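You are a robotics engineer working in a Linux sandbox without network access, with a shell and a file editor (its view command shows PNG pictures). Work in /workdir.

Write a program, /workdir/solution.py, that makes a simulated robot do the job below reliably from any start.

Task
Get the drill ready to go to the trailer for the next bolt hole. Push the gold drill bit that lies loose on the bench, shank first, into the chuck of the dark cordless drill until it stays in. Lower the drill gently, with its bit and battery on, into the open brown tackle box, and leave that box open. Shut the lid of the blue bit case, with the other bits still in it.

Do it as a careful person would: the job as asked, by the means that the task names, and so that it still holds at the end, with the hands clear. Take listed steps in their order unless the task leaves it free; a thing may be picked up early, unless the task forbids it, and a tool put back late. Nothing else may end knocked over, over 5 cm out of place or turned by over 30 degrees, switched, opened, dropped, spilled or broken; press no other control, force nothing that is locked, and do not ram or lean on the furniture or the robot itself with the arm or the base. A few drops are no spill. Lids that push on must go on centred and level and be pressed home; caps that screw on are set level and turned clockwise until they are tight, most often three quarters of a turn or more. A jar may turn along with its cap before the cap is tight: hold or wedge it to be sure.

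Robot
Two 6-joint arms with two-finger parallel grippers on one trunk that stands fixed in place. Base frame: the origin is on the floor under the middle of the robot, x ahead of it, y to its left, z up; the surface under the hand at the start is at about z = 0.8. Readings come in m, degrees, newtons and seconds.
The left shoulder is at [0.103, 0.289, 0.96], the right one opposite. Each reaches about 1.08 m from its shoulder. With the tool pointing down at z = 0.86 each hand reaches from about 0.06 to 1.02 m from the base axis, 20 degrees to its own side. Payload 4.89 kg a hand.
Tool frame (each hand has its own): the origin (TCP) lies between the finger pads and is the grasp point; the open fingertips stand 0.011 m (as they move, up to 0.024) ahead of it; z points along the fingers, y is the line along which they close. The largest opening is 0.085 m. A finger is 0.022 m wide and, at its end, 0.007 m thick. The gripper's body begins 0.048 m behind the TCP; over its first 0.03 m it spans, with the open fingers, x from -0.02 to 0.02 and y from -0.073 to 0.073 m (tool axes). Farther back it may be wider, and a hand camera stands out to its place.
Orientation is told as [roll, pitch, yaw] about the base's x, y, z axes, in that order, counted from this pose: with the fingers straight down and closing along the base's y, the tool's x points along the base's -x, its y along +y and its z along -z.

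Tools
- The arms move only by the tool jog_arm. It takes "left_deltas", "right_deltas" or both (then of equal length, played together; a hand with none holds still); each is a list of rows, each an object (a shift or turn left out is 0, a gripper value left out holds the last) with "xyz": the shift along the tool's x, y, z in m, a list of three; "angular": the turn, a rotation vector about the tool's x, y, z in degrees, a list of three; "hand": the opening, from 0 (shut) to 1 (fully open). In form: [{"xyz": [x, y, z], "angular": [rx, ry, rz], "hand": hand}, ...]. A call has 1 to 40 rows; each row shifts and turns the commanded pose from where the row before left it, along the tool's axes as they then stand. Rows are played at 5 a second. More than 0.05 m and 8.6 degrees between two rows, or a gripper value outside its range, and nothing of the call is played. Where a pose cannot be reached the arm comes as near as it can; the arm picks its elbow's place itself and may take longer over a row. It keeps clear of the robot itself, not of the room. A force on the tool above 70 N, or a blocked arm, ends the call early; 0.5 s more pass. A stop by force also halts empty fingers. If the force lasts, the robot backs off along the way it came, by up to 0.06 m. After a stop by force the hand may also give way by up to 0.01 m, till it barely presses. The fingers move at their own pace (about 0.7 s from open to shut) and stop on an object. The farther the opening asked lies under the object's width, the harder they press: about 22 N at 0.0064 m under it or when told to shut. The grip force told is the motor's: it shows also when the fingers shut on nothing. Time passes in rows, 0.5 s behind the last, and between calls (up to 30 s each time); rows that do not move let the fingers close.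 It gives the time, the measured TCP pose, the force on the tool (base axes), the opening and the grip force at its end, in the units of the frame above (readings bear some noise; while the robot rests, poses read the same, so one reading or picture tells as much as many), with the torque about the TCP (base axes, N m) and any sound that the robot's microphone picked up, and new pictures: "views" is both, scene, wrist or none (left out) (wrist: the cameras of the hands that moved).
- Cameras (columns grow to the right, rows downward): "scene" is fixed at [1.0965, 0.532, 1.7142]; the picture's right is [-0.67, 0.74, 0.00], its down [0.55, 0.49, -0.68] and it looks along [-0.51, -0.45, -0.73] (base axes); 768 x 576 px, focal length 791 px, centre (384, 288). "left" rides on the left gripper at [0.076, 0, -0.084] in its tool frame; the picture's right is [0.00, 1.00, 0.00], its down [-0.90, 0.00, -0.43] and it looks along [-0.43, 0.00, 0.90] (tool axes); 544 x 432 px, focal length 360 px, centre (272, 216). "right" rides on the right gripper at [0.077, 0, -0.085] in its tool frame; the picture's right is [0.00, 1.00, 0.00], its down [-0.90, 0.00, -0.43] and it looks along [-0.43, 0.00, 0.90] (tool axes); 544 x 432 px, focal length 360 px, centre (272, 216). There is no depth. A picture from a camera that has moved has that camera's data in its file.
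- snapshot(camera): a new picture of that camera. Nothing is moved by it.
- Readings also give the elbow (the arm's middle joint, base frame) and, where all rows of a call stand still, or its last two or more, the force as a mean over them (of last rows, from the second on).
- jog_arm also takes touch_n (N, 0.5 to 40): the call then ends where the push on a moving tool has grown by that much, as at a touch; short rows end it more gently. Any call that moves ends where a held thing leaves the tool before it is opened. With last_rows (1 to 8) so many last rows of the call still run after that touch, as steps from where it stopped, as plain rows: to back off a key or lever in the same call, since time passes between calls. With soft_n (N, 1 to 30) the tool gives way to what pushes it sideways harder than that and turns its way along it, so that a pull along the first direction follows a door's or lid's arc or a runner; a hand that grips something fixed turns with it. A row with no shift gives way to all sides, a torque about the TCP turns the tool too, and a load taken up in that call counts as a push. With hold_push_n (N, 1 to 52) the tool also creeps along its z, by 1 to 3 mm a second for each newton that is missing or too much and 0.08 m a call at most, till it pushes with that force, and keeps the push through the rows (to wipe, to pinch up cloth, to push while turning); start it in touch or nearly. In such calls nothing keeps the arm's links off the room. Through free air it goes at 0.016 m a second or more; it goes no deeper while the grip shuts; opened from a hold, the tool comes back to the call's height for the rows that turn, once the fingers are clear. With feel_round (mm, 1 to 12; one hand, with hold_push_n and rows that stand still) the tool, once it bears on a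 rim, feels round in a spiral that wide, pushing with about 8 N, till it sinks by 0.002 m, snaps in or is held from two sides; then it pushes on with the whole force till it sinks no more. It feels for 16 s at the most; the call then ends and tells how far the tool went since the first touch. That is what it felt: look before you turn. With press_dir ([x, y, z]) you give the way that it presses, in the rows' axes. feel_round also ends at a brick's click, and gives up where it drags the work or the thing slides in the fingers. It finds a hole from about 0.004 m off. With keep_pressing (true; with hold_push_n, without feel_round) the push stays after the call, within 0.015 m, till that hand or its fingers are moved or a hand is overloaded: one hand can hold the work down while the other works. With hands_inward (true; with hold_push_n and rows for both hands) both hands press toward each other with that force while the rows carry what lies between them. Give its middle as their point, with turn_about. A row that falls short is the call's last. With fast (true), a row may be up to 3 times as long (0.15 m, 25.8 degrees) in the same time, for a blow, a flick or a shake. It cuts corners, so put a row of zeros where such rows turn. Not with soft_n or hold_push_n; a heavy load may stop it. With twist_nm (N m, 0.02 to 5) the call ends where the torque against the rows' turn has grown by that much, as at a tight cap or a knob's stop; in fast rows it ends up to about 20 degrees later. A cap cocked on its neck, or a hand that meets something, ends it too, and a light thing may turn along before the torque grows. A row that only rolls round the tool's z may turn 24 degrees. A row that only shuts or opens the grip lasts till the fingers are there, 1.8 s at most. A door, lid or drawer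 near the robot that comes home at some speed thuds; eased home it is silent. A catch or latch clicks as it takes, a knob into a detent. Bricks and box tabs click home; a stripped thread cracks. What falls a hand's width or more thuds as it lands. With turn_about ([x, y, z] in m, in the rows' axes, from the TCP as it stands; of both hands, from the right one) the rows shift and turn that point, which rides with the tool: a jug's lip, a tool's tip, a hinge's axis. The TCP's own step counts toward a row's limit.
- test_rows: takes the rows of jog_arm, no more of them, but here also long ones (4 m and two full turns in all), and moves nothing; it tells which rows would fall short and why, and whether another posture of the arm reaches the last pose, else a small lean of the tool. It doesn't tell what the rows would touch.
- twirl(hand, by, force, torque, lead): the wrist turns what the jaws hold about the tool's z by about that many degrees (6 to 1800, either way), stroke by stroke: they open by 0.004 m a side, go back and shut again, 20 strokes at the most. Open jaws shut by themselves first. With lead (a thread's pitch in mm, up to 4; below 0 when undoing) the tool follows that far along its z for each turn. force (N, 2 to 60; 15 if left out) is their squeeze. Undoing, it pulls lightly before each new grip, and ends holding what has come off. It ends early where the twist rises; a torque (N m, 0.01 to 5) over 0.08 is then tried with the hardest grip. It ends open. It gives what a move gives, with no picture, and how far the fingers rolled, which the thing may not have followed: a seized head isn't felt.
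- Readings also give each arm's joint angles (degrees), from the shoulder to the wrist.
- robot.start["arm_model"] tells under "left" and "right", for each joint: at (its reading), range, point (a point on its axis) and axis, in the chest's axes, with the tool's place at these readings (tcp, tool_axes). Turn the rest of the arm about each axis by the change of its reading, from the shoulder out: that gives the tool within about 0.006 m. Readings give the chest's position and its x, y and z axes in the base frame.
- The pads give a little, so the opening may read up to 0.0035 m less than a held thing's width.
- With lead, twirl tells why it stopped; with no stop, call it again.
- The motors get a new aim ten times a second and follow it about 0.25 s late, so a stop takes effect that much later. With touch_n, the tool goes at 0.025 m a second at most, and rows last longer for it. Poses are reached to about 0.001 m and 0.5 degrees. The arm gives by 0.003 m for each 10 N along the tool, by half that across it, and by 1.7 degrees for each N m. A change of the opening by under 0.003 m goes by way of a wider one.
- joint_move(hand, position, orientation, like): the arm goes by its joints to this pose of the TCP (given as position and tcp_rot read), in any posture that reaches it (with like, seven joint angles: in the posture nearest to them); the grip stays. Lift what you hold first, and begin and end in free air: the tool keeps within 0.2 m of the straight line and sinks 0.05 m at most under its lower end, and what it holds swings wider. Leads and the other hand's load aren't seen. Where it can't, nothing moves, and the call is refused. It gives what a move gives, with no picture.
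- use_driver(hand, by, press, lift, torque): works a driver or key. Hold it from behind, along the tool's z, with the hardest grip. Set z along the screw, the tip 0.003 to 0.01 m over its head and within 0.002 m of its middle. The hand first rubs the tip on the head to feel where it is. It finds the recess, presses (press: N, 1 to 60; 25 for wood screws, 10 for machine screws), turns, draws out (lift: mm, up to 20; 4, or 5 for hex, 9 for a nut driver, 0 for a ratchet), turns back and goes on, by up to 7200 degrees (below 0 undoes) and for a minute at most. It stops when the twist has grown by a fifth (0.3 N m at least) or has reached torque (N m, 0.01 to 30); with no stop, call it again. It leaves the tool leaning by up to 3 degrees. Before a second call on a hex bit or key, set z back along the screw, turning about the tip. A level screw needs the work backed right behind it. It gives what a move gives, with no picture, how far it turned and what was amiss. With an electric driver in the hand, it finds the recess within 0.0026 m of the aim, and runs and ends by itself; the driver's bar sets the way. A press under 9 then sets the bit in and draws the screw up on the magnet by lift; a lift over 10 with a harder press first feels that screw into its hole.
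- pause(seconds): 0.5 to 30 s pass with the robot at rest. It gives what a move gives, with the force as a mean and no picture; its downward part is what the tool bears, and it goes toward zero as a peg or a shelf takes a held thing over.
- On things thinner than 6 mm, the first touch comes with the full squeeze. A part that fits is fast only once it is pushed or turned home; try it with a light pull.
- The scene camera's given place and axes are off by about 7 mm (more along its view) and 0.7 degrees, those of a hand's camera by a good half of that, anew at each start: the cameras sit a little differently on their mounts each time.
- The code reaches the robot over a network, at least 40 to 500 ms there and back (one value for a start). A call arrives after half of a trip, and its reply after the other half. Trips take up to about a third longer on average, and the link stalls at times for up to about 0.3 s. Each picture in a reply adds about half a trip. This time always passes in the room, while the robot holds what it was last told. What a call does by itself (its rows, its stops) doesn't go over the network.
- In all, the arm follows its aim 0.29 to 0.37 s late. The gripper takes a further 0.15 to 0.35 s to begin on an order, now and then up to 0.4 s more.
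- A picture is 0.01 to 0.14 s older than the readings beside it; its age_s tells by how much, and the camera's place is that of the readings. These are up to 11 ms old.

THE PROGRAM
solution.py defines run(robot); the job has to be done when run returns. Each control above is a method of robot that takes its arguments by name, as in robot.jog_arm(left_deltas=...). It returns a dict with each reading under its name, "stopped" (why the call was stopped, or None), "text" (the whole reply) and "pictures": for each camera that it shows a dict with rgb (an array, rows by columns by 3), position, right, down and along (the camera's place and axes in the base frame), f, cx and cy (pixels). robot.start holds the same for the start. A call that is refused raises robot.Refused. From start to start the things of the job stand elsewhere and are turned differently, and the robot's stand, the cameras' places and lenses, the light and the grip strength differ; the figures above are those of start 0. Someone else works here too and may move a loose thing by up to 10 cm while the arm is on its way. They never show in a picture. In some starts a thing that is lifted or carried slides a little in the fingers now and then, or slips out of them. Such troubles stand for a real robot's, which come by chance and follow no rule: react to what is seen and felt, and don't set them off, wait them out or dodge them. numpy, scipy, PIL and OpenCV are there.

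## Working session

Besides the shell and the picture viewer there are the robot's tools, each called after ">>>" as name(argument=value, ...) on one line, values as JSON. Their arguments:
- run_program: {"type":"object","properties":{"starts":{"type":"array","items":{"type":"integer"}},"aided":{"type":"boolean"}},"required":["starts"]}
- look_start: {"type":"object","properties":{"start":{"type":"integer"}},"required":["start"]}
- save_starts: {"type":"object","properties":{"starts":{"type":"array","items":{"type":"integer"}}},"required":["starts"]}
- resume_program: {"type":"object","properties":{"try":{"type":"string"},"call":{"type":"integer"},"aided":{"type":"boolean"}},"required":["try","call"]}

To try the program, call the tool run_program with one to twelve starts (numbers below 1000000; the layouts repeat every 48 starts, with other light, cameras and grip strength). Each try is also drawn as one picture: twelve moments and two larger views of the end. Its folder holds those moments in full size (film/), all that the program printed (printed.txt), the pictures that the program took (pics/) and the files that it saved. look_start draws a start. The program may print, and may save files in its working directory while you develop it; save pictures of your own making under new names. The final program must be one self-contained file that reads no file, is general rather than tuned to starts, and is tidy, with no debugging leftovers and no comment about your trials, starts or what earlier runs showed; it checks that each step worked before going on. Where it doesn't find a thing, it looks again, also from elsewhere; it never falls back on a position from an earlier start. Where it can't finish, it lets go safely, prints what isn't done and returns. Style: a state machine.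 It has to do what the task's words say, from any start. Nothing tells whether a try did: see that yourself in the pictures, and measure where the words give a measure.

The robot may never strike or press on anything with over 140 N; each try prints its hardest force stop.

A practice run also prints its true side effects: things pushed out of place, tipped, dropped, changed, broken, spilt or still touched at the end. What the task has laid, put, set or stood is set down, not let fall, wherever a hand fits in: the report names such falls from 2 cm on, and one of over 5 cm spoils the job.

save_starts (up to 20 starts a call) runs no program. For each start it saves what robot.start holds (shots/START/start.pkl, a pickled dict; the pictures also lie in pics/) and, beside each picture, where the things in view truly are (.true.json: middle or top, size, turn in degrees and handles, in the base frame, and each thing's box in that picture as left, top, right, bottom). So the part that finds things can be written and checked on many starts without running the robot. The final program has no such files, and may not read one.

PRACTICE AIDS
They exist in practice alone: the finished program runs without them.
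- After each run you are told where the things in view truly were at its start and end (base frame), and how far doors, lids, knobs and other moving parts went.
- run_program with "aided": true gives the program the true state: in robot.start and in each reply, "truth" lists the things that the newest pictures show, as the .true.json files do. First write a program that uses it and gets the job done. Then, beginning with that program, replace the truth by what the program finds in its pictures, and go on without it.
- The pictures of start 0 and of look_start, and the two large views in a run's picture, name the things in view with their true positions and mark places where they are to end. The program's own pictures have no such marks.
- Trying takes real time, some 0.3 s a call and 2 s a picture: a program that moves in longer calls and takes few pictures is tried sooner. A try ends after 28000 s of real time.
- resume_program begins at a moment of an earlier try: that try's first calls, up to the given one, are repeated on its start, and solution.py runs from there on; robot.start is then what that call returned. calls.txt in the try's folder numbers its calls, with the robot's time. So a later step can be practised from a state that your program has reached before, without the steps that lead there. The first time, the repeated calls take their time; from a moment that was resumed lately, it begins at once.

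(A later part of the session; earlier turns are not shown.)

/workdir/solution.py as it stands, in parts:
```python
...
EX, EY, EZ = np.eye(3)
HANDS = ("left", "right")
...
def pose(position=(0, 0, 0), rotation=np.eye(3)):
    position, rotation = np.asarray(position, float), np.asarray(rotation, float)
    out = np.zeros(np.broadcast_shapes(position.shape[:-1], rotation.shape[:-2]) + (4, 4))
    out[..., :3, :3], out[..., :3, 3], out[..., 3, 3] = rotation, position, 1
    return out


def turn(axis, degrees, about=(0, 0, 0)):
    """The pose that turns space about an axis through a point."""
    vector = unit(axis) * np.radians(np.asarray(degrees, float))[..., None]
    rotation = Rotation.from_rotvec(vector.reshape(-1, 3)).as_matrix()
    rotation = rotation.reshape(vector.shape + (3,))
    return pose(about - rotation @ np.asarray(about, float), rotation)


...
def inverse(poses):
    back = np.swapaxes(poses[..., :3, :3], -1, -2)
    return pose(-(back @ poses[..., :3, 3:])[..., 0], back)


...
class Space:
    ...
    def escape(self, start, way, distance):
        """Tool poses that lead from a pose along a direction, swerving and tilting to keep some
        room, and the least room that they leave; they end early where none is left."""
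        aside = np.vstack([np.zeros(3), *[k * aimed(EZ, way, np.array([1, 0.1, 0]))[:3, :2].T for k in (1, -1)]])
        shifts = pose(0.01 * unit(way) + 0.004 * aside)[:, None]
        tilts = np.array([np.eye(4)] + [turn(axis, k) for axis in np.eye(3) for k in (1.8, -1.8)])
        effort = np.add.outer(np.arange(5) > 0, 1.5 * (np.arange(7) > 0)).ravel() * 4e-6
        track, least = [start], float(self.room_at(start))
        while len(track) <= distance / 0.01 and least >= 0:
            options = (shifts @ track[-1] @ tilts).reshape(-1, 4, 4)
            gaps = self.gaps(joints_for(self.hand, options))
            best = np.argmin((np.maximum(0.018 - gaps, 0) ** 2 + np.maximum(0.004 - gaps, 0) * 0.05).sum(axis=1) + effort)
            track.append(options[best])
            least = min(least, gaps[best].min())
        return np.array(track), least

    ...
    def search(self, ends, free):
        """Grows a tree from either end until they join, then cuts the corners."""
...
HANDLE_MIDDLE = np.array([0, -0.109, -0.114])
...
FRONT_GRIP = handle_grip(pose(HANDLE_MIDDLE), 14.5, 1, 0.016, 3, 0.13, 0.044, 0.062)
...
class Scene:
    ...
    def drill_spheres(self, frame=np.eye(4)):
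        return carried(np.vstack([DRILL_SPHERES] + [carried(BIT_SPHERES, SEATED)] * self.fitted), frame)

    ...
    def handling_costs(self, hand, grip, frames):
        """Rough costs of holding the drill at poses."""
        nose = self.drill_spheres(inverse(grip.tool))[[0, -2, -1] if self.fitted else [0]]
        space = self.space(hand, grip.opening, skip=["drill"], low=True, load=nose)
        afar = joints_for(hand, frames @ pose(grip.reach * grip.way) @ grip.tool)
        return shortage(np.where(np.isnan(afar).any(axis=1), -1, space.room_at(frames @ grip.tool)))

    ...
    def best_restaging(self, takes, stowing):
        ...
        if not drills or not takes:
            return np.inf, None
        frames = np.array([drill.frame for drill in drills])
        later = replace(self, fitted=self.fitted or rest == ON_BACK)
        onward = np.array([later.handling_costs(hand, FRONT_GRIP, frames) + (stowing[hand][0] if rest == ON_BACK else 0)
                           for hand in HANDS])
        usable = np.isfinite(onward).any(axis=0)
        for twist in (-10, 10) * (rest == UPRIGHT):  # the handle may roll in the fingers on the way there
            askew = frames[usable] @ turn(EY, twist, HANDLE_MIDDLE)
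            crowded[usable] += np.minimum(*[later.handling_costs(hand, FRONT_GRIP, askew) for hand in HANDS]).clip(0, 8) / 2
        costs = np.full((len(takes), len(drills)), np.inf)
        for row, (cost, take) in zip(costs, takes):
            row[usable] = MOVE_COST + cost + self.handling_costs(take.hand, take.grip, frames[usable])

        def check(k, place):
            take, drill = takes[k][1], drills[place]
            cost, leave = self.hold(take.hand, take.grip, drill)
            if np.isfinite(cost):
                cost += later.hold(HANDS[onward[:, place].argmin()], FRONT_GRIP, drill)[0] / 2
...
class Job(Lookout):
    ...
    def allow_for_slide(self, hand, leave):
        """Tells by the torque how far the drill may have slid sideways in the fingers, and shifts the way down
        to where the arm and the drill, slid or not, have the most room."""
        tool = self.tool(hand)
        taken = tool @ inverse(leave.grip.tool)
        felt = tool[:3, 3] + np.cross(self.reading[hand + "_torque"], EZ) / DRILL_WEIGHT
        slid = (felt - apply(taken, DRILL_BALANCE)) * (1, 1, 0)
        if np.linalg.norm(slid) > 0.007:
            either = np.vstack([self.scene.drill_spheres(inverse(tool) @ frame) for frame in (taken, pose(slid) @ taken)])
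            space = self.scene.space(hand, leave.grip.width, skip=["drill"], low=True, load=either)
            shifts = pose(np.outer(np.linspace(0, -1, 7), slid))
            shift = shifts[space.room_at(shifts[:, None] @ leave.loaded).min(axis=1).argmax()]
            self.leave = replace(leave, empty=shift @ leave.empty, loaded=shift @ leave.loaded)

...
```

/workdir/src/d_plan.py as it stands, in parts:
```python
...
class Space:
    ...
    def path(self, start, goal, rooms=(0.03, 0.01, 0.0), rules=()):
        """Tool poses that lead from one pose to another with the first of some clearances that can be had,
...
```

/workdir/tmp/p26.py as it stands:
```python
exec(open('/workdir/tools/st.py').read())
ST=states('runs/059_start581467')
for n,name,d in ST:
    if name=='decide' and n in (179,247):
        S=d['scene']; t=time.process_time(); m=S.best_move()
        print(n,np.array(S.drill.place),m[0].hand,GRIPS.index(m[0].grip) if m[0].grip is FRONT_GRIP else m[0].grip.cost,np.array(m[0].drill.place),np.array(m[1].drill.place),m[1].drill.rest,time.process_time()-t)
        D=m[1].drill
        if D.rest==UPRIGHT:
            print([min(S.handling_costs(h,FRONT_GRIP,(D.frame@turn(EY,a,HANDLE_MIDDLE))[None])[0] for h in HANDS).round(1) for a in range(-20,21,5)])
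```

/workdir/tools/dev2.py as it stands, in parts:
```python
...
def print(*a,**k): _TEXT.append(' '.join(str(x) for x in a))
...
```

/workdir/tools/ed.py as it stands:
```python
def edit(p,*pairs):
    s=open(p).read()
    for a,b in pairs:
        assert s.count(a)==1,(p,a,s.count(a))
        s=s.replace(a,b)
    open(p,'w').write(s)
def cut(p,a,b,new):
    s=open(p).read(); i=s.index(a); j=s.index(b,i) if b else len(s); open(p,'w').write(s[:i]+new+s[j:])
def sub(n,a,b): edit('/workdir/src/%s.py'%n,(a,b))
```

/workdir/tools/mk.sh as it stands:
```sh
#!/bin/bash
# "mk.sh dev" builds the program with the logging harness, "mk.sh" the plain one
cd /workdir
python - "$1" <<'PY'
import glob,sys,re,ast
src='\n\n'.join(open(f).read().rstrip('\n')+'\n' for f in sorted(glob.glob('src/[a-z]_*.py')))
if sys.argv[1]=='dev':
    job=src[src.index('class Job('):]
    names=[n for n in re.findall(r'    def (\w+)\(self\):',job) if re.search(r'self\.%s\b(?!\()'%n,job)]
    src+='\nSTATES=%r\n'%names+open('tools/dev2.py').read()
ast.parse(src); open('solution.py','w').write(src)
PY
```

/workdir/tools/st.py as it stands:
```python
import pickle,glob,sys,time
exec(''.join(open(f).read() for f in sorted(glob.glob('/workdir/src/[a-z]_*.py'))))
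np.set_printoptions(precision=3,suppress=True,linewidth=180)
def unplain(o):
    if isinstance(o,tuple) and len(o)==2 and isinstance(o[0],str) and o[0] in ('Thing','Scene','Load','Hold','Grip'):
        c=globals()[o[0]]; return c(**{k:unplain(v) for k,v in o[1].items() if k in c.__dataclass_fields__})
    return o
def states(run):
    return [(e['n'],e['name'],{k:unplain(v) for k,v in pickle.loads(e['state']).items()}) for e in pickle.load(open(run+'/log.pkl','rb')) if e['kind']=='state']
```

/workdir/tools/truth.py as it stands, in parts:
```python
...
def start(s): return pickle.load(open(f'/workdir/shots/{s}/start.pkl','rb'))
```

>>> run_program(starts=[48025,48028,48030,48033,96025,96028,96030,96033], aided=true)

```text
start 48025: the program ran to its end; ended at 1148 s after 421 calls; force stops 0; side effects: none; picture: runs/061_start48025/film.png
truly, at the start (base frame, m): drill chuck middle [0.704, -0.072, 0.828], turned to -6.3 degrees (shut 0.0, open 360.0); black cordless drill middle [0.704, 0.023, 0.832], turned -140.0 degrees; blue bit case lid middle [0.702, 0.317, 0.888], turned to 111.9 degrees (shut 0.0, open 112.0); thickest drill bit middle [0.736, 0.203, 0.809], turned -135.0 degrees; thick drill bit middle [0.76, 0.22, 0.808], turned -135.0 degrees; blue bit case middle [0.776, 0.243, 0.811], turned -135.0 degrees; medium drill bit middle [0.785, 0.234, 0.807], turned -135.0 degrees; large drill bit middle [0.47, -0.045, 0.805], turned -135.0 degrees; thin drill bit middle [0.807, 0.251, 0.806], turned -135.0 degrees; thinnest drill bit middle [0.831, 0.267, 0.806], turned -135.0 degrees; drill speed switch middle [0.63, -0.039, 0.826], slid to 0.0 (shut 0.0, open 0.01); blue bit case latch middle [0.81, 0.156, 0.818],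 slid to 0.0 (shut 0.0, open 0.022); drill clutch ring middle [0.68, -0.043, 0.828], turned to 0.0 degrees (shut 0.0, open 120.0)
truly, at the end (base frame, m): drill chuck middle [0.895, -0.264, 0.952], turned to -4.4 degrees (shut 0.0, open 360.0); black cordless drill middle [0.863, -0.252, 0.864], turned -112.0 degrees; blue bit case lid middle [0.78, 0.239, 0.826], turned to -0.0 degrees (shut 0.0, open 112.0)
truly, parts that move: drill chuck turns from 0 (shut) to 360 (open) degrees: -6.3 at the start, -6.3 to -4.3 on the way, -4.4 at the end; blue bit case lid turns from 0 (shut) to 112 (open) degrees: 111.9 at the start, -0 to 111.9 on the way, -0 at the end; drill speed switch slides from 0 (shut) to 10 (open) mm: 0 at the start, 0 to 0.1 on the way, 0.1 at the end; blue bit case latch slides from 0 (shut) to 22 (open) mm: 0 at the start, 0 to 0 on the way, 0 at the end; drill clutch ring turns from 0 (shut) to 120 (open) degrees: 0 at the start, 0 to 0 on the way, 0 at the end; tackle box lid turns from 0 (shut) to 98 (open) degrees: 98 at the start, 98 to 98 on the way, 98 at the end; drill direction switch slides from -5 (shut) to 5 (open) mm: 5 at the start, 5 to 5 on the way, 5 at the end; drill trigger slides from 0 (shut) to 8 (open) mm: -0 at the start, -0 to -0 on the way, -0 at the end
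The job is done. / calls 421 setbacks 0 t 1148

start 48028: the program ran to its end; ended at 1403 s after 590 calls; force stops 0; side effects: none; picture: runs/061_start48028/film.png
truly, at the start (base frame, m): drill chuck middle [0.558, 0.042, 0.828], turned to 1.4 degrees (shut 0.0, open 360.0); black cordless drill middle [0.613, 0.12, 0.832], turned -175.0 degrees; tackle box top [0.78, -0.165, 0.804], turned 120.0 degrees; blue bit case lid middle [0.703, 0.387, 0.888], turned to 111.9 degrees (shut 0.0, open 112.0); tackle box lid middle [0.709, -0.042, 1.136], turned to 98.0 degrees (shut 0.0, open 98.0); brown tackle box middle [0.778, -0.161, 0.895], turned 120.0 degrees; drill battery middle [0.734, 0.086, 0.838], turned -175.0 degrees; large drill bit middle [0.47, 0.025, 0.805], turned -135.0 degrees; drill clutch ring middle [0.555, 0.079, 0.828], turned to 0.0 degrees (shut 0.0, open 120.0); drill trigger middle [0.605, 0.094, 0.831], slid to -0.0 (shut 0.0, open 0.008); drill speed switch middle [0.516, 0.111, 0.826], slid to 0.0 (shut 0.0, open 0.01)
truly, at the end (base frame, m): drill chuck middle [0.809, -0.097, 0.952], turned to 0.6 degrees (shut 0.0, open 360.0); black cordless drill middle [0.795, -0.129, 0.864], turned -24.0 degrees; tackle box top [0.78, -0.165, 0.804], turned 120.0 degrees; blue bit case lid middle [0.781, 0.31, 0.826], turned to -0.0 degrees (shut 0.0, open 112.0)
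truly, parts that move: drill chuck turns from 0 (shut) to 360 (open) degrees: 1.4 at the start, 0.1 to 1.4 on the way, 0.6 at the end; blue bit case lid turns from 0 (shut) to 112 (open) degrees: 111.9 at the start, -0 to 111.9 on the way, -0 at the end; tackle box lid turns from 0 (shut) to 98 (open) degrees: 98 at the start, 98 to 98 on the way, 98 at the end; drill clutch ring turns from 0 (shut) to 120 (open) degrees: 0 at the start, 0 to 0 on the way, 0 at the end; drill trigger slides from 0 (shut) to 8 (open) mm: -0 at the start, -0 to -0 on the way, -0 at the end; drill speed switch slides from 0 (shut) to 10 (open) mm: 0 at the start, 0 to 0 on the way, 0 at the end; drill direction switch slides from -5 (shut) to 5 (open) mm: 5 at the start, 5 to 5 on the way, 5 at the end; blue bit case latch slides from 0 (shut) to 22 (open) mm: 0 at the start, 0 to 0 on the way, 0 at the end
Setback: stopped in row 10 (right hand): the held thing left the tool; the commanded pose  / Setback: stopped in row 6 (right hand): the held thing left the tool; the commanded pose i / Setback: stopped in row 10 (right hand): the held thing left the tool; the commanded pose  / The job is done. / calls 590 setbacks 3 t 1403

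start 48030: the program ran to its end; ended at 998 s after 438 calls; force stops 0; side effects: none; picture: runs/061_start48030/film.png
truly, at the start (base frame, m): drill chuck middle [0.517, 0.112, 0.828], turned to 1.4 degrees (shut 0.0, open 360.0); black cordless drill middle [0.602, 0.155, 0.832], turned 157.0 degrees; tackle box top [0.952, -0.154, 0.804], turned 25.0 degrees; blue bit case lid middle [0.773, 0.316, 0.888], turned to 112.0 degrees (shut 0.0, open 112.0); large drill bit middle [0.54, -0.045, 0.805], turned -135.0 degrees; drill battery middle [0.693, 0.067, 0.838], turned 157.0 degrees; drill trigger middle [0.584, 0.136, 0.831], slid to -0.0 (shut 0.0, open 0.008); drill clutch ring middle [0.532, 0.146, 0.828], turned to 0.0 degrees (shut 0.0, open 120.0); drill direction switch middle [0.575, 0.162, 0.835], slid to 0.0049 (shut -0.005, open 0.005); drill speed switch middle [0.513, 0.193, 0.826], slid to 0.0 (shut 0.0, open 0.01)
truly, at the end (base frame, m): drill chuck middle [1.019, -0.183, 0.952], turned to 0.7 degrees (shut 0.0, open 360.0); black cordless drill middle [0.989, -0.167, 0.864], turned -118.0 degrees; tackle box top [0.952, -0.154, 0.804], turned 25.0 degrees; blue bit case lid middle [0.851, 0.238, 0.826], turned to -0.0 degrees (shut 0.0, open 112.0)
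truly, parts that move: drill chuck turns from 0 (shut) to 360 (open) degrees: 1.4 at the start, 0.4 to 1.4 on the way, 0.7 at the end; blue bit case lid turns from 0 (shut) to 112 (open) degrees: 112 at the start, -0 to 112 on the way, -0 at the end; drill trigger slides from 0 (shut) to 8 (open) mm: -0 at the start, -0 to -0 on the way, -0 at the end; drill clutch ring turns from 0 (shut) to 120 (open) degrees: 0 at the start, 0 to 0 on the way, 0 at the end; drill direction switch slides from -5 (shut) to 5 (open) mm: 4.9 at the start, 4.9 to 5 on the way, 5 at the end; drill speed switch slides from 0 (shut) to 10 (open) mm: 0 at the start, 0 to 0 on the way, 0 at the end; blue bit case latch slides from 0 (shut) to 22 (open) mm: 0 at the start, 0 to 0 on the way, 0 at the end; tackle box lid turns from 0 (shut) to 98 (open) degrees: 98 at the start, 98 to 98 on the way, 98 at the end
The job is done. / calls 438 setbacks 0 t 998

start 48033: the program ran to its end; ended at 960 s after 408 calls; force stops 0; side effects: none; picture: runs/061_start48033/film.png
truly, at the start (base frame, m): drill chuck middle [0.627, -0.05, 0.828], turned to -2.0 degrees (shut 0.0, open 360.0); black cordless drill middle [0.65, 0.042, 0.832], turned -154.0 degrees; tackle box top [0.761, -0.234, 0.804], turned 178.0 degrees; blue bit case lid middle [0.739, 0.282, 0.888], turned to 112.0 degrees (shut 0.0, open 112.0); tackle box lid middle [0.619, -0.228, 1.136], turned to 98.0 degrees (shut 0.0, open 98.0); large drill bit middle [0.505, -0.081, 0.805], turned -135.0 degrees; drill speed switch middle [0.563, -0.001, 0.826], slid to 0.0 (shut 0.0, open 0.01); drill clutch ring middle [0.611, -0.017, 0.828], turned to 0.0 degrees (shut 0.0, open 120.0); drill direction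 switch middle [0.627, 0.026, 0.835], slid to 0.005 (shut -0.005, open 0.005); drill trigger middle [0.653, 0.016, 0.831], slid to -0.0 (shut 0.0, open 0.008)
truly, at the end (base frame, m): drill chuck middle [0.822, -0.176, 0.952], turned to -0.1 degrees (shut 0.0, open 360.0); black cordless drill middle [0.8, -0.202, 0.864], turned -39.0 degrees; tackle box top [0.761, -0.234, 0.804], turned 178.0 degrees; blue bit case lid middle [0.817, 0.204, 0.826], turned to -0.0 degrees (shut 0.0, open 112.0)
truly, parts that move: drill chuck turns from 0 (shut) to 360 (open) degrees: -2 at the start, -2 to -0.1 on the way, -0.1 at the end; blue bit case lid turns from 0 (shut) to 112 (open) degrees: 112 at the start, -0 to 112 on the way, -0 at the end; tackle box lid turns from 0 (shut) to 98 (open) degrees: 98 at the start, 98 to 98 on the way, 98 at the end; drill speed switch slides from 0 (shut) to 10 (open) mm: 0 at the start, 0 to 0 on the way, 0 at the end; drill clutch ring turns from 0 (shut) to 120 (open) degrees: 0 at the start, 0 to 0 on the way, 0 at the end; drill direction switch slides from -5 (shut) to 5 (open) mm: 5 at the start, 5 to 5 on the way, 5 at the end; drill trigger slides from 0 (shut) to 8 (open) mm: -0 at the start, -0 to -0 on the way, -0 at the end; blue bit case latch slides from 0 (shut) to 22 (open) mm: 0 at the start, 0 to 0 on the way, 0 at the end
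The job is done. / calls 408 setbacks 0 t 960

start 96025: the program ran to its end; ended at 1048 s after 418 calls; force stops 0; side effects: none; picture: runs/061_start96025/film.png
truly, at the start (base frame, m): drill chuck middle [0.704, -0.072, 0.828], turned to -6.3 degrees (shut 0.0, open 360.0); black cordless drill middle [0.704, 0.023, 0.832], turned -140.0 degrees; blue bit case lid middle [0.702, 0.317, 0.888], turned to 111.9 degrees (shut 0.0, open 112.0); tackle box lid middle [0.833, -0.379, 1.136], turned to 98.0 degrees (shut 0.0, open 98.0); drill speed switch middle [0.63, -0.039, 0.826], slid to 0.0 (shut 0.0, open 0.01); thickest drill bit middle [0.736, 0.203, 0.809], turned -135.0 degrees; large drill bit middle [0.47, -0.045, 0.805], turned -135.0 degrees; thick drill bit middle [0.76, 0.22, 0.808], turned -135.0 degrees; drill clutch ring middle [0.68, -0.043, 0.828], turned to 0.0 degrees (shut 0.0, open 120.0); blue bit case middle [0.776, 0.243, 0.811], turned -135.0 degrees; medium drill bit middle [0.785, 0.234, 0.807], turned -135.0 degrees; drill direction switch middle [0.686, 0.002, 0.835], slid to 0.005 (shut -0.005, open 0.005); thin drill bit middle [0.807, 0.251, 0.806], turned -135.0 degrees; drill trigger middle [0.713, -0.002, 0.831], slid to -0.0 (shut 0.0, open 0.008); blue bit case latch middle [0.81, 0.156, 0.818], slid to 0.0 (shut 0.0, open 0.022); brown tackle box middle [0.832, -0.241, 0.895], turned -89.0 degrees
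truly, at the end (base frame, m): drill chuck middle [0.892, -0.269, 0.952], turned to -5.6 degrees (shut 0.0, open 360.0); black cordless drill middle [0.86, -0.256, 0.864], turned -112.0 degrees; blue bit case lid middle [0.78, 0.239, 0.826], turned to -0.0 degrees (shut 0.0, open 112.0)
truly, parts that move: drill chuck turns from 0 (shut) to 360 (open) degrees: -6.3 at the start, -6.3 to -5.5 on the way, -5.6 at the end; blue bit case lid turns from 0 (shut) to 112 (open) degrees: 111.9 at the start, -0 to 111.9 on the way, -0 at the end; tackle box lid turns from 0 (shut) to 98 (open) degrees: 98 at the start, 98 to 98 on the way, 98 at the end; drill speed switch slides from 0 (shut) to 10 (open) mm: 0 at the start, 0 to 0 on the way, 0 at the end; drill clutch ring turns from 0 (shut) to 120 (open) degrees: 0 at the start, 0 to 0 on the way, 0 at the end; drill direction switch slides from -5 (shut) to 5 (open) mm: 5 at the start, 5 to 5 on the way, 5 at the end; drill trigger slides from 0 (shut) to 8 (open) mm: -0 at the start, -0 to -0 on the way, -0 at the end; blue bit case latch slides from 0 (shut) to 22 (open) mm: 0 at the start, 0 to 0 on the way, -0 at the end
The job is done. / calls 418 setbacks 0 t 1048

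start 96028: the program ran to its end; ended at 1047 s after 469 calls; force stops 0; side effects: none; picture: runs/061_start96028/film.png
truly, at the start (base frame, m): drill chuck middle [0.558, 0.042, 0.828], turned to 1.4 degrees (shut 0.0, open 360.0); black cordless drill middle [0.613, 0.12, 0.832], turned -175.0 degrees; tackle box top [0.78, -0.165, 0.804], turned 120.0 degrees; blue bit case lid middle [0.703, 0.387, 0.888], turned to 111.9 degrees (shut 0.0, open 112.0); tackle box lid middle [0.709, -0.042, 1.136], turned to 98.0 degrees (shut 0.0, open 98.0); brown tackle box middle [0.778, -0.161, 0.895], turned 120.0 degrees; drill battery middle [0.734, 0.086, 0.838], turned -175.0 degrees; large drill bit middle [0.47, 0.025, 0.805], turned -135.0 degrees; drill clutch ring middle [0.555, 0.079, 0.828], turned to 0.0 degrees (shut 0.0, open 120.0); drill speed switch middle [0.516, 0.111, 0.826], slid to 0.0 (shut 0.0, open 0.01); drill trigger middle [0.605, 0.094, 0.831], slid to -0.0 (shut 0.0, open 0.008)
truly, at the end (base frame, m): drill chuck middle [0.807, -0.095, 0.952], turned to 0.3 degrees (shut 0.0, open 360.0); black cordless drill middle [0.793, -0.127, 0.864], turned -24.0 degrees; tackle box top [0.78, -0.165, 0.804], turned 120.0 degrees; blue bit case lid middle [0.781, 0.31, 0.826], turned to -0.0 degrees (shut 0.0, open 112.0)
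truly, parts that move: drill chuck turns from 0 (shut) to 360 (open) degrees: 1.4 at the start, -0.5 to 1.4 on the way, 0.3 at the end; blue bit case lid turns from 0 (shut) to 112 (open) degrees: 111.9 at the start, -0 to 111.9 on the way, -0 at the end; tackle box lid turns from 0 (shut) to 98 (open) degrees: 98 at the start, 98 to 98 on the way, 98 at the end; drill clutch ring turns from 0 (shut) to 120 (open) degrees: 0 at the start, 0 to 0 on the way, 0 at the end; drill speed switch slides from 0 (shut) to 10 (open) mm: 0 at the start, 0 to 0 on the way, 0 at the end; drill trigger slides from 0 (shut) to 8 (open) mm: -0 at the start, -0 to -0 on the way, -0 at the end; drill direction switch slides from -5 (shut) to 5 (open) mm: 5 at the start, 5 to 5 on the way, 5 at the end; blue bit case latch slides from 0 (shut) to 22 (open) mm: 0 at the start, 0 to 0 on the way, 0 at the end
Setback: stopped in row 1 (right hand): the held thing left the tool; the commanded pose i / The job is done. / calls 469 setbacks 1 t 1047

start 96030: the program ran to its end; ended at 958 s after 430 calls; force stops 0; side effects: none; picture: runs/061_start96030/film.png
truly, at the start (base frame, m): drill chuck middle [0.517, 0.112, 0.828], turned to 1.4 degrees (shut 0.0, open 360.0); black cordless drill middle [0.602, 0.155, 0.832], turned 157.0 degrees; tackle box top [0.952, -0.154, 0.804], turned 25.0 degrees; blue bit case lid middle [0.773, 0.316, 0.888], turned to 112.0 degrees (shut 0.0, open 112.0); drill speed switch middle [0.513, 0.193, 0.826], slid to 0.0 (shut 0.0, open 0.01); drill direction switch middle [0.575, 0.162, 0.835], slid to 0.0049 (shut -0.005, open 0.005); drill clutch ring middle [0.532, 0.146, 0.828], turned to 0.0 degrees (shut 0.0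, open 120.0); drill trigger middle [0.584, 0.136, 0.831], slid to -0.0 (shut 0.0, open 0.008); large drill bit middle [0.54, -0.045, 0.805], turned -135.0 degrees; drill battery middle [0.693, 0.067, 0.838], turned 157.0 degrees; thickest drill bit middle [0.807, 0.203, 0.809], turned -135.0 degrees
truly, at the end (base frame, m): drill chuck middle [1.02, -0.183, 0.952], turned to -0.6 degrees (shut 0.0, open 360.0); black cordless drill middle [0.99, -0.167, 0.864], turned -117.0 degrees; tackle box top [0.952, -0.154, 0.804], turned 25.0 degrees; blue bit case lid middle [0.851, 0.238, 0.826], turned to -0.0 degrees (shut 0.0, open 112.0)
truly, parts that move: drill chuck turns from 0 (shut) to 360 (open) degrees: 1.4 at the start, -0.6 to 1.4 on the way, -0.6 at the end; blue bit case lid turns from 0 (shut) to 112 (open) degrees: 112 at the start, -0 to 112 on the way, -0 at the end; drill speed switch slides from 0 (shut) to 10 (open) mm: 0 at the start, 0 to 0 on the way, 0 at the end; drill direction switch slides from -5 (shut) to 5 (open) mm: 4.9 at the start, 4.9 to 5 on the way, 5 at the end; drill clutch ring turns from 0 (shut) to 120 (open) degrees: 0 at the start, 0 to 0 on the way, 0 at the end; drill trigger slides from 0 (shut) to 8 (open) mm: -0 at the start, -0 to -0 on the way, -0 at the end; blue bit case latch slides from 0 (shut) to 22 (open) mm: 0 at the start, 0 to 0 on the way, 0 at the end; tackle box lid turns from 0 (shut) to 98 (open) degrees: 98 at the start, 98 to 98 on the way, 98 at the end
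The job is done. / calls 430 setbacks 0 t 958

start 96033: the program ran to its end; ended at 938 s after 421 calls; force stops 0; side effects: none; picture: runs/061_start96033/film.png
truly, at the start (base frame, m): drill chuck middle [0.627, -0.05, 0.828], turned to -2.0 degrees (shut 0.0, open 360.0); black cordless drill middle [0.65, 0.042, 0.832], turned -154.0 degrees; blue bit case lid middle [0.739, 0.282, 0.888], turned to 112.0 degrees (shut 0.0, open 112.0); tackle box lid middle [0.619, -0.228, 1.136], turned to 98.0 degrees (shut 0.0, open 98.0); large drill bit middle [0.505, -0.081, 0.805], turned -135.0 degrees; drill speed switch middle [0.563, -0.001, 0.826], slid to 0.0 (shut 0.0, open 0.01); drill clutch ring middle [0.611, -0.017, 0.828], turned to 0.0 degrees (shut 0.0, open 120.0); drill direction switch middle [0.627, 0.026, 0.835], slid to 0.005 (shut -0.005, open 0.005); drill trigger middle [0.653, 0.016, 0.831], slid to -0.0 (shut 0.0, open 0.008)
truly, at the end (base frame, m): drill chuck middle [0.815, -0.172, 0.952], turned to -0.1 degrees (shut 0.0, open 360.0); black cordless drill middle [0.795, -0.199, 0.864], turned -37.0 degrees; tackle box top [0.761, -0.234, 0.804], turned 178.0 degrees; blue bit case lid middle [0.817, 0.204, 0.826], turned to -0.0 degrees (shut 0.0, open 112.0)
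truly, parts that move: drill chuck turns from 0 (shut) to 360 (open) degrees: -2 at the start, -2 to -0.1 on the way, -0.1 at the end; blue bit case lid turns from 0 (shut) to 112 (open) degrees: 112 at the start, -0 to 112 on the way, -0 at the end; tackle box lid turns from 0 (shut) to 98 (open) degrees: 98 at the start, 98 to 98 on the way, 98 at the end; drill speed switch slides from 0 (shut) to 10 (open) mm: 0 at the start, 0 to 0 on the way, 0 at the end; drill clutch ring turns from 0 (shut) to 120 (open) degrees: 0 at the start, 0 to 0 on the way, 0 at the end; drill direction switch slides from -5 (shut) to 5 (open) mm: 5 at the start, 5 to 5 on the way, 5 at the end; drill trigger slides from 0 (shut) to 8 (open) mm: -0 at the start, -0 to -0 on the way, -0 at the end; blue bit case latch slides from 0 (shut) to 22 (open) mm: 0 at the start, 0 to 0 on the way, 0 at the end
The job is done. / calls 421 setbacks 0 t 938
```

```bash
cd /workdir; for r in 48028 96028; do echo == $r; grep -v '^      box' runs/061_start$r/log.txt | grep -v "# hole\|# sign" | cut -c1-170 | awk '/pick_bit/{f=1} f' | head -62; done; for r in runs/061_*; do echo $r $(grep -c . $r/log.txt) $(grep "# slide" $r/log.txt | sed 's/.*shift//' | tr -d '\n') ; grep -A3 set_drill_down $r/log.txt | grep -o "drill3 [^|]*" | head -1; done
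```

```text
== 48028
[160] t=391 pick_bit
   [180] stop: stopped in row 10 (right hand): the held thing left the tool; the commanded pose is now the measured one
        touch_n 8.0 f [-0.5 -0.2  0.7] tq [ 0.07 -0.01 -0.03] w 0.0 g 28.0 q [ 38.5  26.4   0.  102.5 129.5  98.3 -96.8]
Setback: stopped in row 10 (right hand): the held thing left the tool; the commanded pose is now the measured one
[180] t=431 recover
[182] t=436 survey
[213] t=512 decide
[214] t=517 pick_bit
[241] t=583 present_bit
   [242] stop: stopped in row 6 (right hand): the held thing left the tool; the commanded pose is now the measured one
        touch_n 6 f [-0.1  0.9 -0.2] tq [ 0.02 -0.01  0.01] w 0.0004 g 29.0 q [ 39.   20.2   0.   97.8 121.2  99.  -98.8]
   [242] heard: thud
Setback: stopped in row 6 (right hand): the held thing left the tool; the commanded pose is now the measured one
[242] t=592 recover
[243] t=593 survey
[273] t=667 decide
[274] t=673 pick_bit
[300] t=736 present_bit
   [302] stop: stopped in row 10 (right hand): the held thing left the tool; the commanded pose is now the measured one
        touch_n None f [-0.4 -0.2 -0.1] tq [ 0.04  0.03 -0.01] w 0.0001 g 28.9 q [ 31.5  26.3   0.   95.3 114.3  71.7 -85.9]
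Setback: stopped in row 10 (right hand): the held thing left the tool; the commanded pose is now the measured one
[302] t=744 recover
[303] t=746 survey
[336] t=825 decide
[338] t=831 pick_bit
[356] t=870 present_bit
[367] t=896 insert_bit
   [385] stop: stopped in row 20 (left hand): the force on the tool changed by as much as was asked; the commanded pose now l
        touch_n 3 f [-0.5 -0.2  0.2] tq [-0.05  0.03 -0.01] w 0.0092 g 35.6 q [ -5.5  47.3   0.   65.   17.8  41.7 158.1]
      # push 4.5 steps 5 end [  1.04  -1.5  -19.76] f [-0.39  0.13  7.66] grip left 35.7
[391] t=950 press_bit
   [393] heard: snap
      # push 20 steps 2 end [  1.45  -1.01 -20.74] f [-1.87  1.11 12.74] grip left 36.1
[394] t=954 try_bit
[402] t=971 survey
[432] t=1031 decide
[432] t=1031 take_drill
[453] t=1078 carry_drill
      # route len 1.09 tilt 28 cpu 1
      # slide [0. 0. 0.] shift [0. 0. 0.]
[462] t=1103 set_drill_down
   [464] stop: stopped in row 8 (right hand): the force on the tool changed by as much as was asked; the commanded pose now l
        touch_n 5 f [ -0.3   0.2 -13.7] tq [ 0.14 -0.04 -0.02] w 0.0432 g 34.9 q [  7.8  36.5   0.   63.8 102.9  86.1 -58.6]
   [467] stop: stopped in row 23 (right hand): the force on the tool changed by as much as was asked; the commanded pose now 
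        touch_n 5 f [ -1.5  -0.4 -13.3] tq [0.07 0.01 0.  ] w 0.0432 g 35.6 q [  8.5  42.3   0.   73.4 117.9  86.6 -58. ]
[478] t=1152 survey
[523] t=1246 decide
[524] t=1250 shut_case
   [539] heard: thud
   [540] stop: stopped in row 11 (left hand): the force on the tool changed by as much as was asked; the commanded pose now l
        touch_n 5 f [-0.5  0.5  0.9] tq [-0.04  0.    0.01] w 0.0 g 25.7 q [-10.1  40.4   0.   87.2 143.4  68.8 128.3]
[543] t=1302 survey
[589] t=1399 decide
The job is done.
calls 590 setbacks 3 t 1403
== 96028
[160] t=370 pick_bit
[181] t=411 present_bit
   [182] stop: stopped in row 1 (right hand): the held thing left the tool; the commanded pose is now the measured one
        touch_n None f [-0.1  0.  -0.6] tq [ 0.02  0.   -0.01] w 0.0002 g 32.2 q [ 38.4  22.6   0.   99.4 122.6  98.3 -96.9]
Setback: stopped in row 1 (right hand): the held thing left the tool; the commanded pose is now the measured one
[182] t=412 recover
[183] t=414 survey
[213] t=486 decide
[214] t=491 pick_bit
[237] t=550 present_bit
[248] t=578 insert_bit
   [260] stop: stopped in row 14 (right hand): the force on the tool changed by as much as was asked; the commanded pose now 
        touch_n 3 f [ 1.   0.1 -0.3] tq [-0.02  0.03 -0.01] w 0.0091 g 39.4 q [ 22.   34.    0.  106.1 205.   42.9 -35.9]
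      # push 4.5 steps 16 end [  0.35  -1.62 -19.51] f [ 0.65 -0.73  5.47] grip right 39.9
[277] t=630 press_bit
   [281] heard: snap
      # push 20 steps 4 end [ -0.15  -1.81 -20.79] f [-0.37  0.16 13.41] grip right 40.2
[282] t=637 try_bit
[292] t=656 survey
[320] t=707 decide
[320] t=707 take_drill
[337] t=748 carry_drill
      # route len 1.08 tilt 34 cpu 2
   [338] stop: stopped in row 5 (right hand): the force on the tool changed by as much as was asked; the commanded pose now l
        touch_n 6 f [  0.5  -0.4 -12.8] tq [-0.07 -0.08  0.01] w 0.0431 g 39.6 q [ 41.7  41.2   0.   64.5 107.1  94.8  80.1]
      # slide [0. 0. 0.] shift [0. 0. 0.]
[346] t=772 set_drill_down
   [350] stop: stopped in row 24 (right hand): the force on the tool changed by as much as was asked; the commanded pose now 
        touch_n 5 f [  0.6  -0.7 -10.8] tq [0.04 0.03 0.01] w 0.0431 g 40.1 q [  8.6  42.9   0.   72.6 117.2  86.4 -58.1]
[359] t=814 survey
[404] t=903 decide
[404] t=903 shut_case
   [419] heard: thud
   [420] stop: stopped in row 11 (left hand): the force on the tool changed by as much as was asked; the commanded pose now l
        touch_n 5 f [0.3 0.2 0.5] tq [-0.01  0.01  0.01] w 0.0 g 30.0 q [-10.   40.7   0.   86.3 142.4  69.  128.4]
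[423] t=955 survey
[469] t=1047 decide
The job is done.
calls 469 setbacks 1 t 1047
runs/061_start48025 86 [0. 0. 0.] [0. 0. 0.] [0. 0. 0.]
drill3 [ 4.6 -0.  -2.1] [ 0.   3.5 -0.1] 
runs/061_start48028 122 [ 5.32 -6.98 0. ] [0. 0. 0.] [0. 0. 0.]
drill3 [-2.  -0.  -7.3] [-0.   0.4  0.1] 
runs/061_start48030 85 [0. 0. 0.] [0. 0. 0.] [0. 0. 0.]
drill3 [11.5 -0.  -0.9] [ 0.   4.4 -0. ] 
runs/061_start48033 85 [0. 0. 0.] [0. 0. 0.] [0. 0. 0.]
drill3 [5.2 0.  2.3] [-0.   3.3  0.1] 
runs/061_start96025 84 [0. 0. 0.] [0. 0. 0.] [0. 0. 0.]
drill3 [ 6.   0.  -1.9] [-0.   2.3 -0. ] 
runs/061_start96028 99 [0. 0. 0.] [0. 0. 0.] [0. 0. 0.]
drill3 [-0.8  0.   0.6] [-0.  -0.1 -0. ] 
runs/061_start96030 90 [0. 0. 0.] [0. 0. 0.] [0. 0. 0.]
drill3 [33.3  0.1 -5.2] [-0.  14.2  0.2] 
runs/061_start96033 85 [ 4.44 -6.18 0. ] [0. 0. 0.] [0. 0. 0.]
drill3 [-0.2 -0.  -6.7] [-0.   2.2  0. ] 
```

```bash
cd /workdir; python - <<'EOF'
import glob,re,collections,os
by=collections.defaultdict(list)
for d in sorted(glob.glob('runs/*_start*')):
    m=re.match(r'runs/(\d+)_start(\d+)',d)
    if not m: continue
    n,s=int(m[1]),int(m[2]); p=d+'/printed.txt'
    t=open(p).read() if os.path.exists(p) else ''
    if 'job is done' in t or 'Not done' in t:
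        l=open(d+'/log.txt').read() if os.path.exists(d+'/log.txt') else t
        by[s%48].append('%d%s%s%s'%(n,'' if 'job is done' in t else 'F','s'*min(l.count('Setback: stopped in row') and sum('left the tool' in x for x in l.split('\n') if x.startswith('Setback')),5),'m' if 'no longer where' in l else ''))
print(' | '.join('%d: %s'%(k,' '.join(by[k])) for k in range(48)))
EOF
grep -l "TRUE MOVE" runs/0[3-6]*/log.txt | wc -l; grep -h "TRUE MOVE" runs/0[3-6]*/log.txt | grep -v "large drill bit\|cordless" | head
```

```text
0: 19Fs 21s 39 | 1: 19F 21 39 | 2: 18 39s 48 | 3: 19F 21 39 40s | 4: 19m 39 47 | 5: 19Fm 21 39 | 6: 21m 39 48 | 7: 24s 40s 55 58 59 | 8: 24 40 | 9: 30 48 49 56s 57 | 10: 30 | 11: 30 | 12: 30s 48 | 13: 30 47 | 14: 30 47 | 15: 32 | 16: 32 | 17: 30F 32 47 48 | 18: 32 48 | 19: 32 | 20: 32 55 | 21: 32 | 22: 32 48 | 23: 32 37 55 58 59 | 24: 32 | 25: 19F 21F 24 39 40 47 61 61 | 26: 37 40 55 | 27: 37 48 49 57 | 28: 19F 21F 24 39s 47 55 61sss 61s | 29: 37s 48 | 30: 24F 30 47 55 57s 61 61 | 31: 37 47ss 48 | 32: 37 40 48 | 33: 21F 24 40 47 55 61 61 | 34: 37s | 35: 37s 47 55 | 36: 37 | 37: 37 | 38: 37s | 39: 37s | 40: 38ssm 40 | 41: 38sm 40 55 | 42: 38m 55 | 43: 38Fm 40 55 58 59F 60 | 44: 38F 39Fs 40 40 48 | 45: 38m | 46: 39 | 47: 39 55 56 57ssss
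8
   [377] TRUE MOVE brown tackle box [ 8. -5.  0.] 56.0 57.0
   [378] TRUE MOVE brown tackle box [22.  1.  0.] 57.0 51.0
   [383] TRUE MOVE tackle box [30. -3.  0.] 56.0 51.0
   [355] TRUE MOVE brown tackle box [-5.  0.  0.] 142.0 141.0
   [373] TRUE MOVE brown tackle box [-13.   4.   0.] 141.0 136.0
   [374] TRUE MOVE brown tackle box [-3.  0.  0.] 136.0 136.0
   [391] TRUE MOVE brown tackle box [-15.   6.   0.] 136.0 131.0
   [392] TRUE MOVE brown tackle box [-3.  1.  0.] 131.0 130.0
   [481] TRUE MOVE brown tackle box [-17.   7.   0.] 130.0 124.0
```

```bash
cd /workdir; grep -l "TRUE MOVE brown" runs/0[3-6]*/log.txt; tools/mk.sh; wc solution.py; awk 'length>120 {print FILENAME":"FNR": "length}' src/*.py; sed -n 1,32p solution.py; python - <<'EOF'
import ast,re,collections,glob,random
s=open('/workdir/solution.py').read(); t=ast.parse(s)
names=collections.Counter(re.findall(r'[A-Za-z_]\w*',s))
d=[n.name for n in ast.walk(t) if isinstance(n,(ast.FunctionDef,ast.ClassDef))]+[x.id for n in t.body if isinstance(n,ast.Assign) for y in n.targets for x in ast.walk(y) if isinstance(x,ast.Name)]
print('unused',[n for n in d if names[n]<2])
used={int(re.search(r'start(\d+)',p)[1]) for p in glob.glob('/workdir/runs/*_start*')}|{int(p.split('/')[-1]) for p in glob.glob('/workdir/shots/*') if p.split('/')[-1].isdigit()}
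random.seed(2212)
order=[10,11,15,16,19,21,24,34,36,37,38,39, 45,46,8,0,1,3,5,13,14,4,6,40, 44,43,41,42,29,31,32,35,2,12,17,18, 20,22,23,26,27,7,9,47,25,28,30,33]
assert sorted(order)==list(range(48))
out=[]
for l in order:
    while True:
        n=random.randrange(2100,20800)*48+l
        if n not in used: break
    out.append(n)
for k in range(4): print(out[12*k:12*k+12])
EOF
```

```text
runs/038_start40/log.txt
runs/038_start43/log.txt
  2148  13291 111352 solution.py
src/d_plan.py:93: 122
src/h_tasks.py:278: 124
src/j_job.py:321: 122
"""Gets the cordless drill ready: pushes the loose bit into its chuck, lowers the drill into the open
tackle box and shuts the bit case.

All things are found in the hand cameras' pictures, by fitting their shapes to colours and edges.
The job itself is the state machine `Job` at the end of this file:

    survey, decide --> pick_bit, present_bit, insert_bit, press_bit, (press_tip,) try_bit --> survey
                   --> take_drill, carry_drill, set_drill_down --> survey
                   --> shut_case --> survey
                   --> finish

The drill's three states also serve to move it on the bench where its chuck, its handle or the bit
cannot be got at. A state whose check fails raises `Setback`, which leads through `recover` to a new survey.
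"""

import functools
import itertools
from dataclasses import dataclass, replace

import cv2
import numpy as np
from scipy.ndimage import binary_dilation, map_coordinates
from scipy.optimize import least_squares
from scipy.spatial import ConvexHull
from scipy.spatial.transform import Rotation

# ======================================================================================
# Geometry: poses are 4 x 4 matrices, lengths are in metres and angles in degrees.
# ======================================================================================

EX, EY, EZ = np.eye(3)
HANDS = ("left", "right")
unused []
[908794, 413819, 418047, 767536, 661651, 216981, 773976, 534754, 765204, 930373, 154790, 233703]
[835773, 349486, 915320, 286416, 829921, 581379, 930053, 537229, 627854, 980308, 259734, 736456]
[296924, 657547, 669545, 130986, 956045, 371647, 855296, 672563, 767762, 225228, 420641, 955218]
[831188, 277462, 408791, 195914, 913227, 645175, 384681, 717551, 662665, 679756, 683550, 929841]
```

```bash
cd /workdir; cat > tmp/edit14.py <<'EOF'
import sys; sys.path.insert(0,'tools')
from ed import *
sub('d_plan','''            best = np.argmin((np.maximum(0.018 - gaps, 0) ** 2 + np.maximum(0.004 - gaps, 0) * 0.05).sum(axis=1) + effort)
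''','''            squeeze = np.maximum(0.018 - gaps, 0) ** 2 + np.maximum(0.004 - gaps, 0) * 0.05
            best = np.argmin(squeeze.sum(axis=1) + effort)
''')
sub('h_tasks','''            askew = frames[usable] @ turn(EY, twist, HANDLE_MIDDLE)
            crowded[usable] += np.minimum(*[later.handling_costs(hand, FRONT_GRIP, askew) for hand in HANDS]).clip(0, 8) / 2
''','''            rolled = frames[usable] @ turn(EY, twist, HANDLE_MIDDLE)
            awkward = np.minimum(*[later.handling_costs(hand, FRONT_GRIP, rolled) for hand in HANDS])
            crowded[usable] += np.minimum(awkward, 8) / 2
''')
sub('j_job','''            either = np.vstack([self.scene.drill_spheres(inverse(tool) @ frame) for frame in (taken, pose(slid) @ taken)])
''','''            either = np.vstack([self.scene.drill_spheres(inverse(tool) @ pose(by) @ taken) for by in (0 * slid, slid)])
''')
EOF
python tmp/edit14.py; awk 'length>120 {print FILENAME":"FNR": "length}' src/*.py; tools/mk.sh; cp solution.py tmp/final_v3.py; rm -rf tmp/src_v11; cp -r src tmp/src_v11; python tmp/p26.py | cut -c1-150; cat > tmp/p33.py <<'EOF'
exec(open('/workdir/tools/st.py').read())
d=[d for n,name,d in states('runs/061_start96033') if name=='carry_drill'][-1]
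class F(Job):
    def __init__(s): pass
    def tool(s,h): return d['leave'].loaded[-1]
j=F(); j.scene=d['scene']; j.leave=d['leave']; h=j.leave.hand
for tq in ([0,0,0],[0.5,0.2,0],[-0.4,-0.3,0]):
    j.reading={h+'_torque':tq}; j.leave=d['leave']; j.allow_for_slide(h,j.leave); print((j.leave.loaded[0]-d['leave'].loaded[0])[:3,3])
EOF
python tmp/p33.py; md5sum solution.py
```

```text
179 [  0.546   0.273 -81.979] left 0 [  0.546   0.273 -81.979] [ 0.49   0.105 12.616] 3 5.555121699
[np.float64(inf), np.float64(7.9), np.float64(1.3), np.float64(0.7), np.float64(1.2), np.float64(3.8), np.float64(6.6), np.float64(inf), np.float64(in
247 [ 0.456  0.102 -4.068] right 0 [0.47  0.102 2.932] [  0.532   0.146 -15.384] 0 3.246525601
[ 0.    -0.005  0.   ]
[-0.007  0.012  0.   ]
[ 0.016 -0.03   0.   ]
5e9daf4997e2b9dbc234cac21af99f2f  solution.py
```

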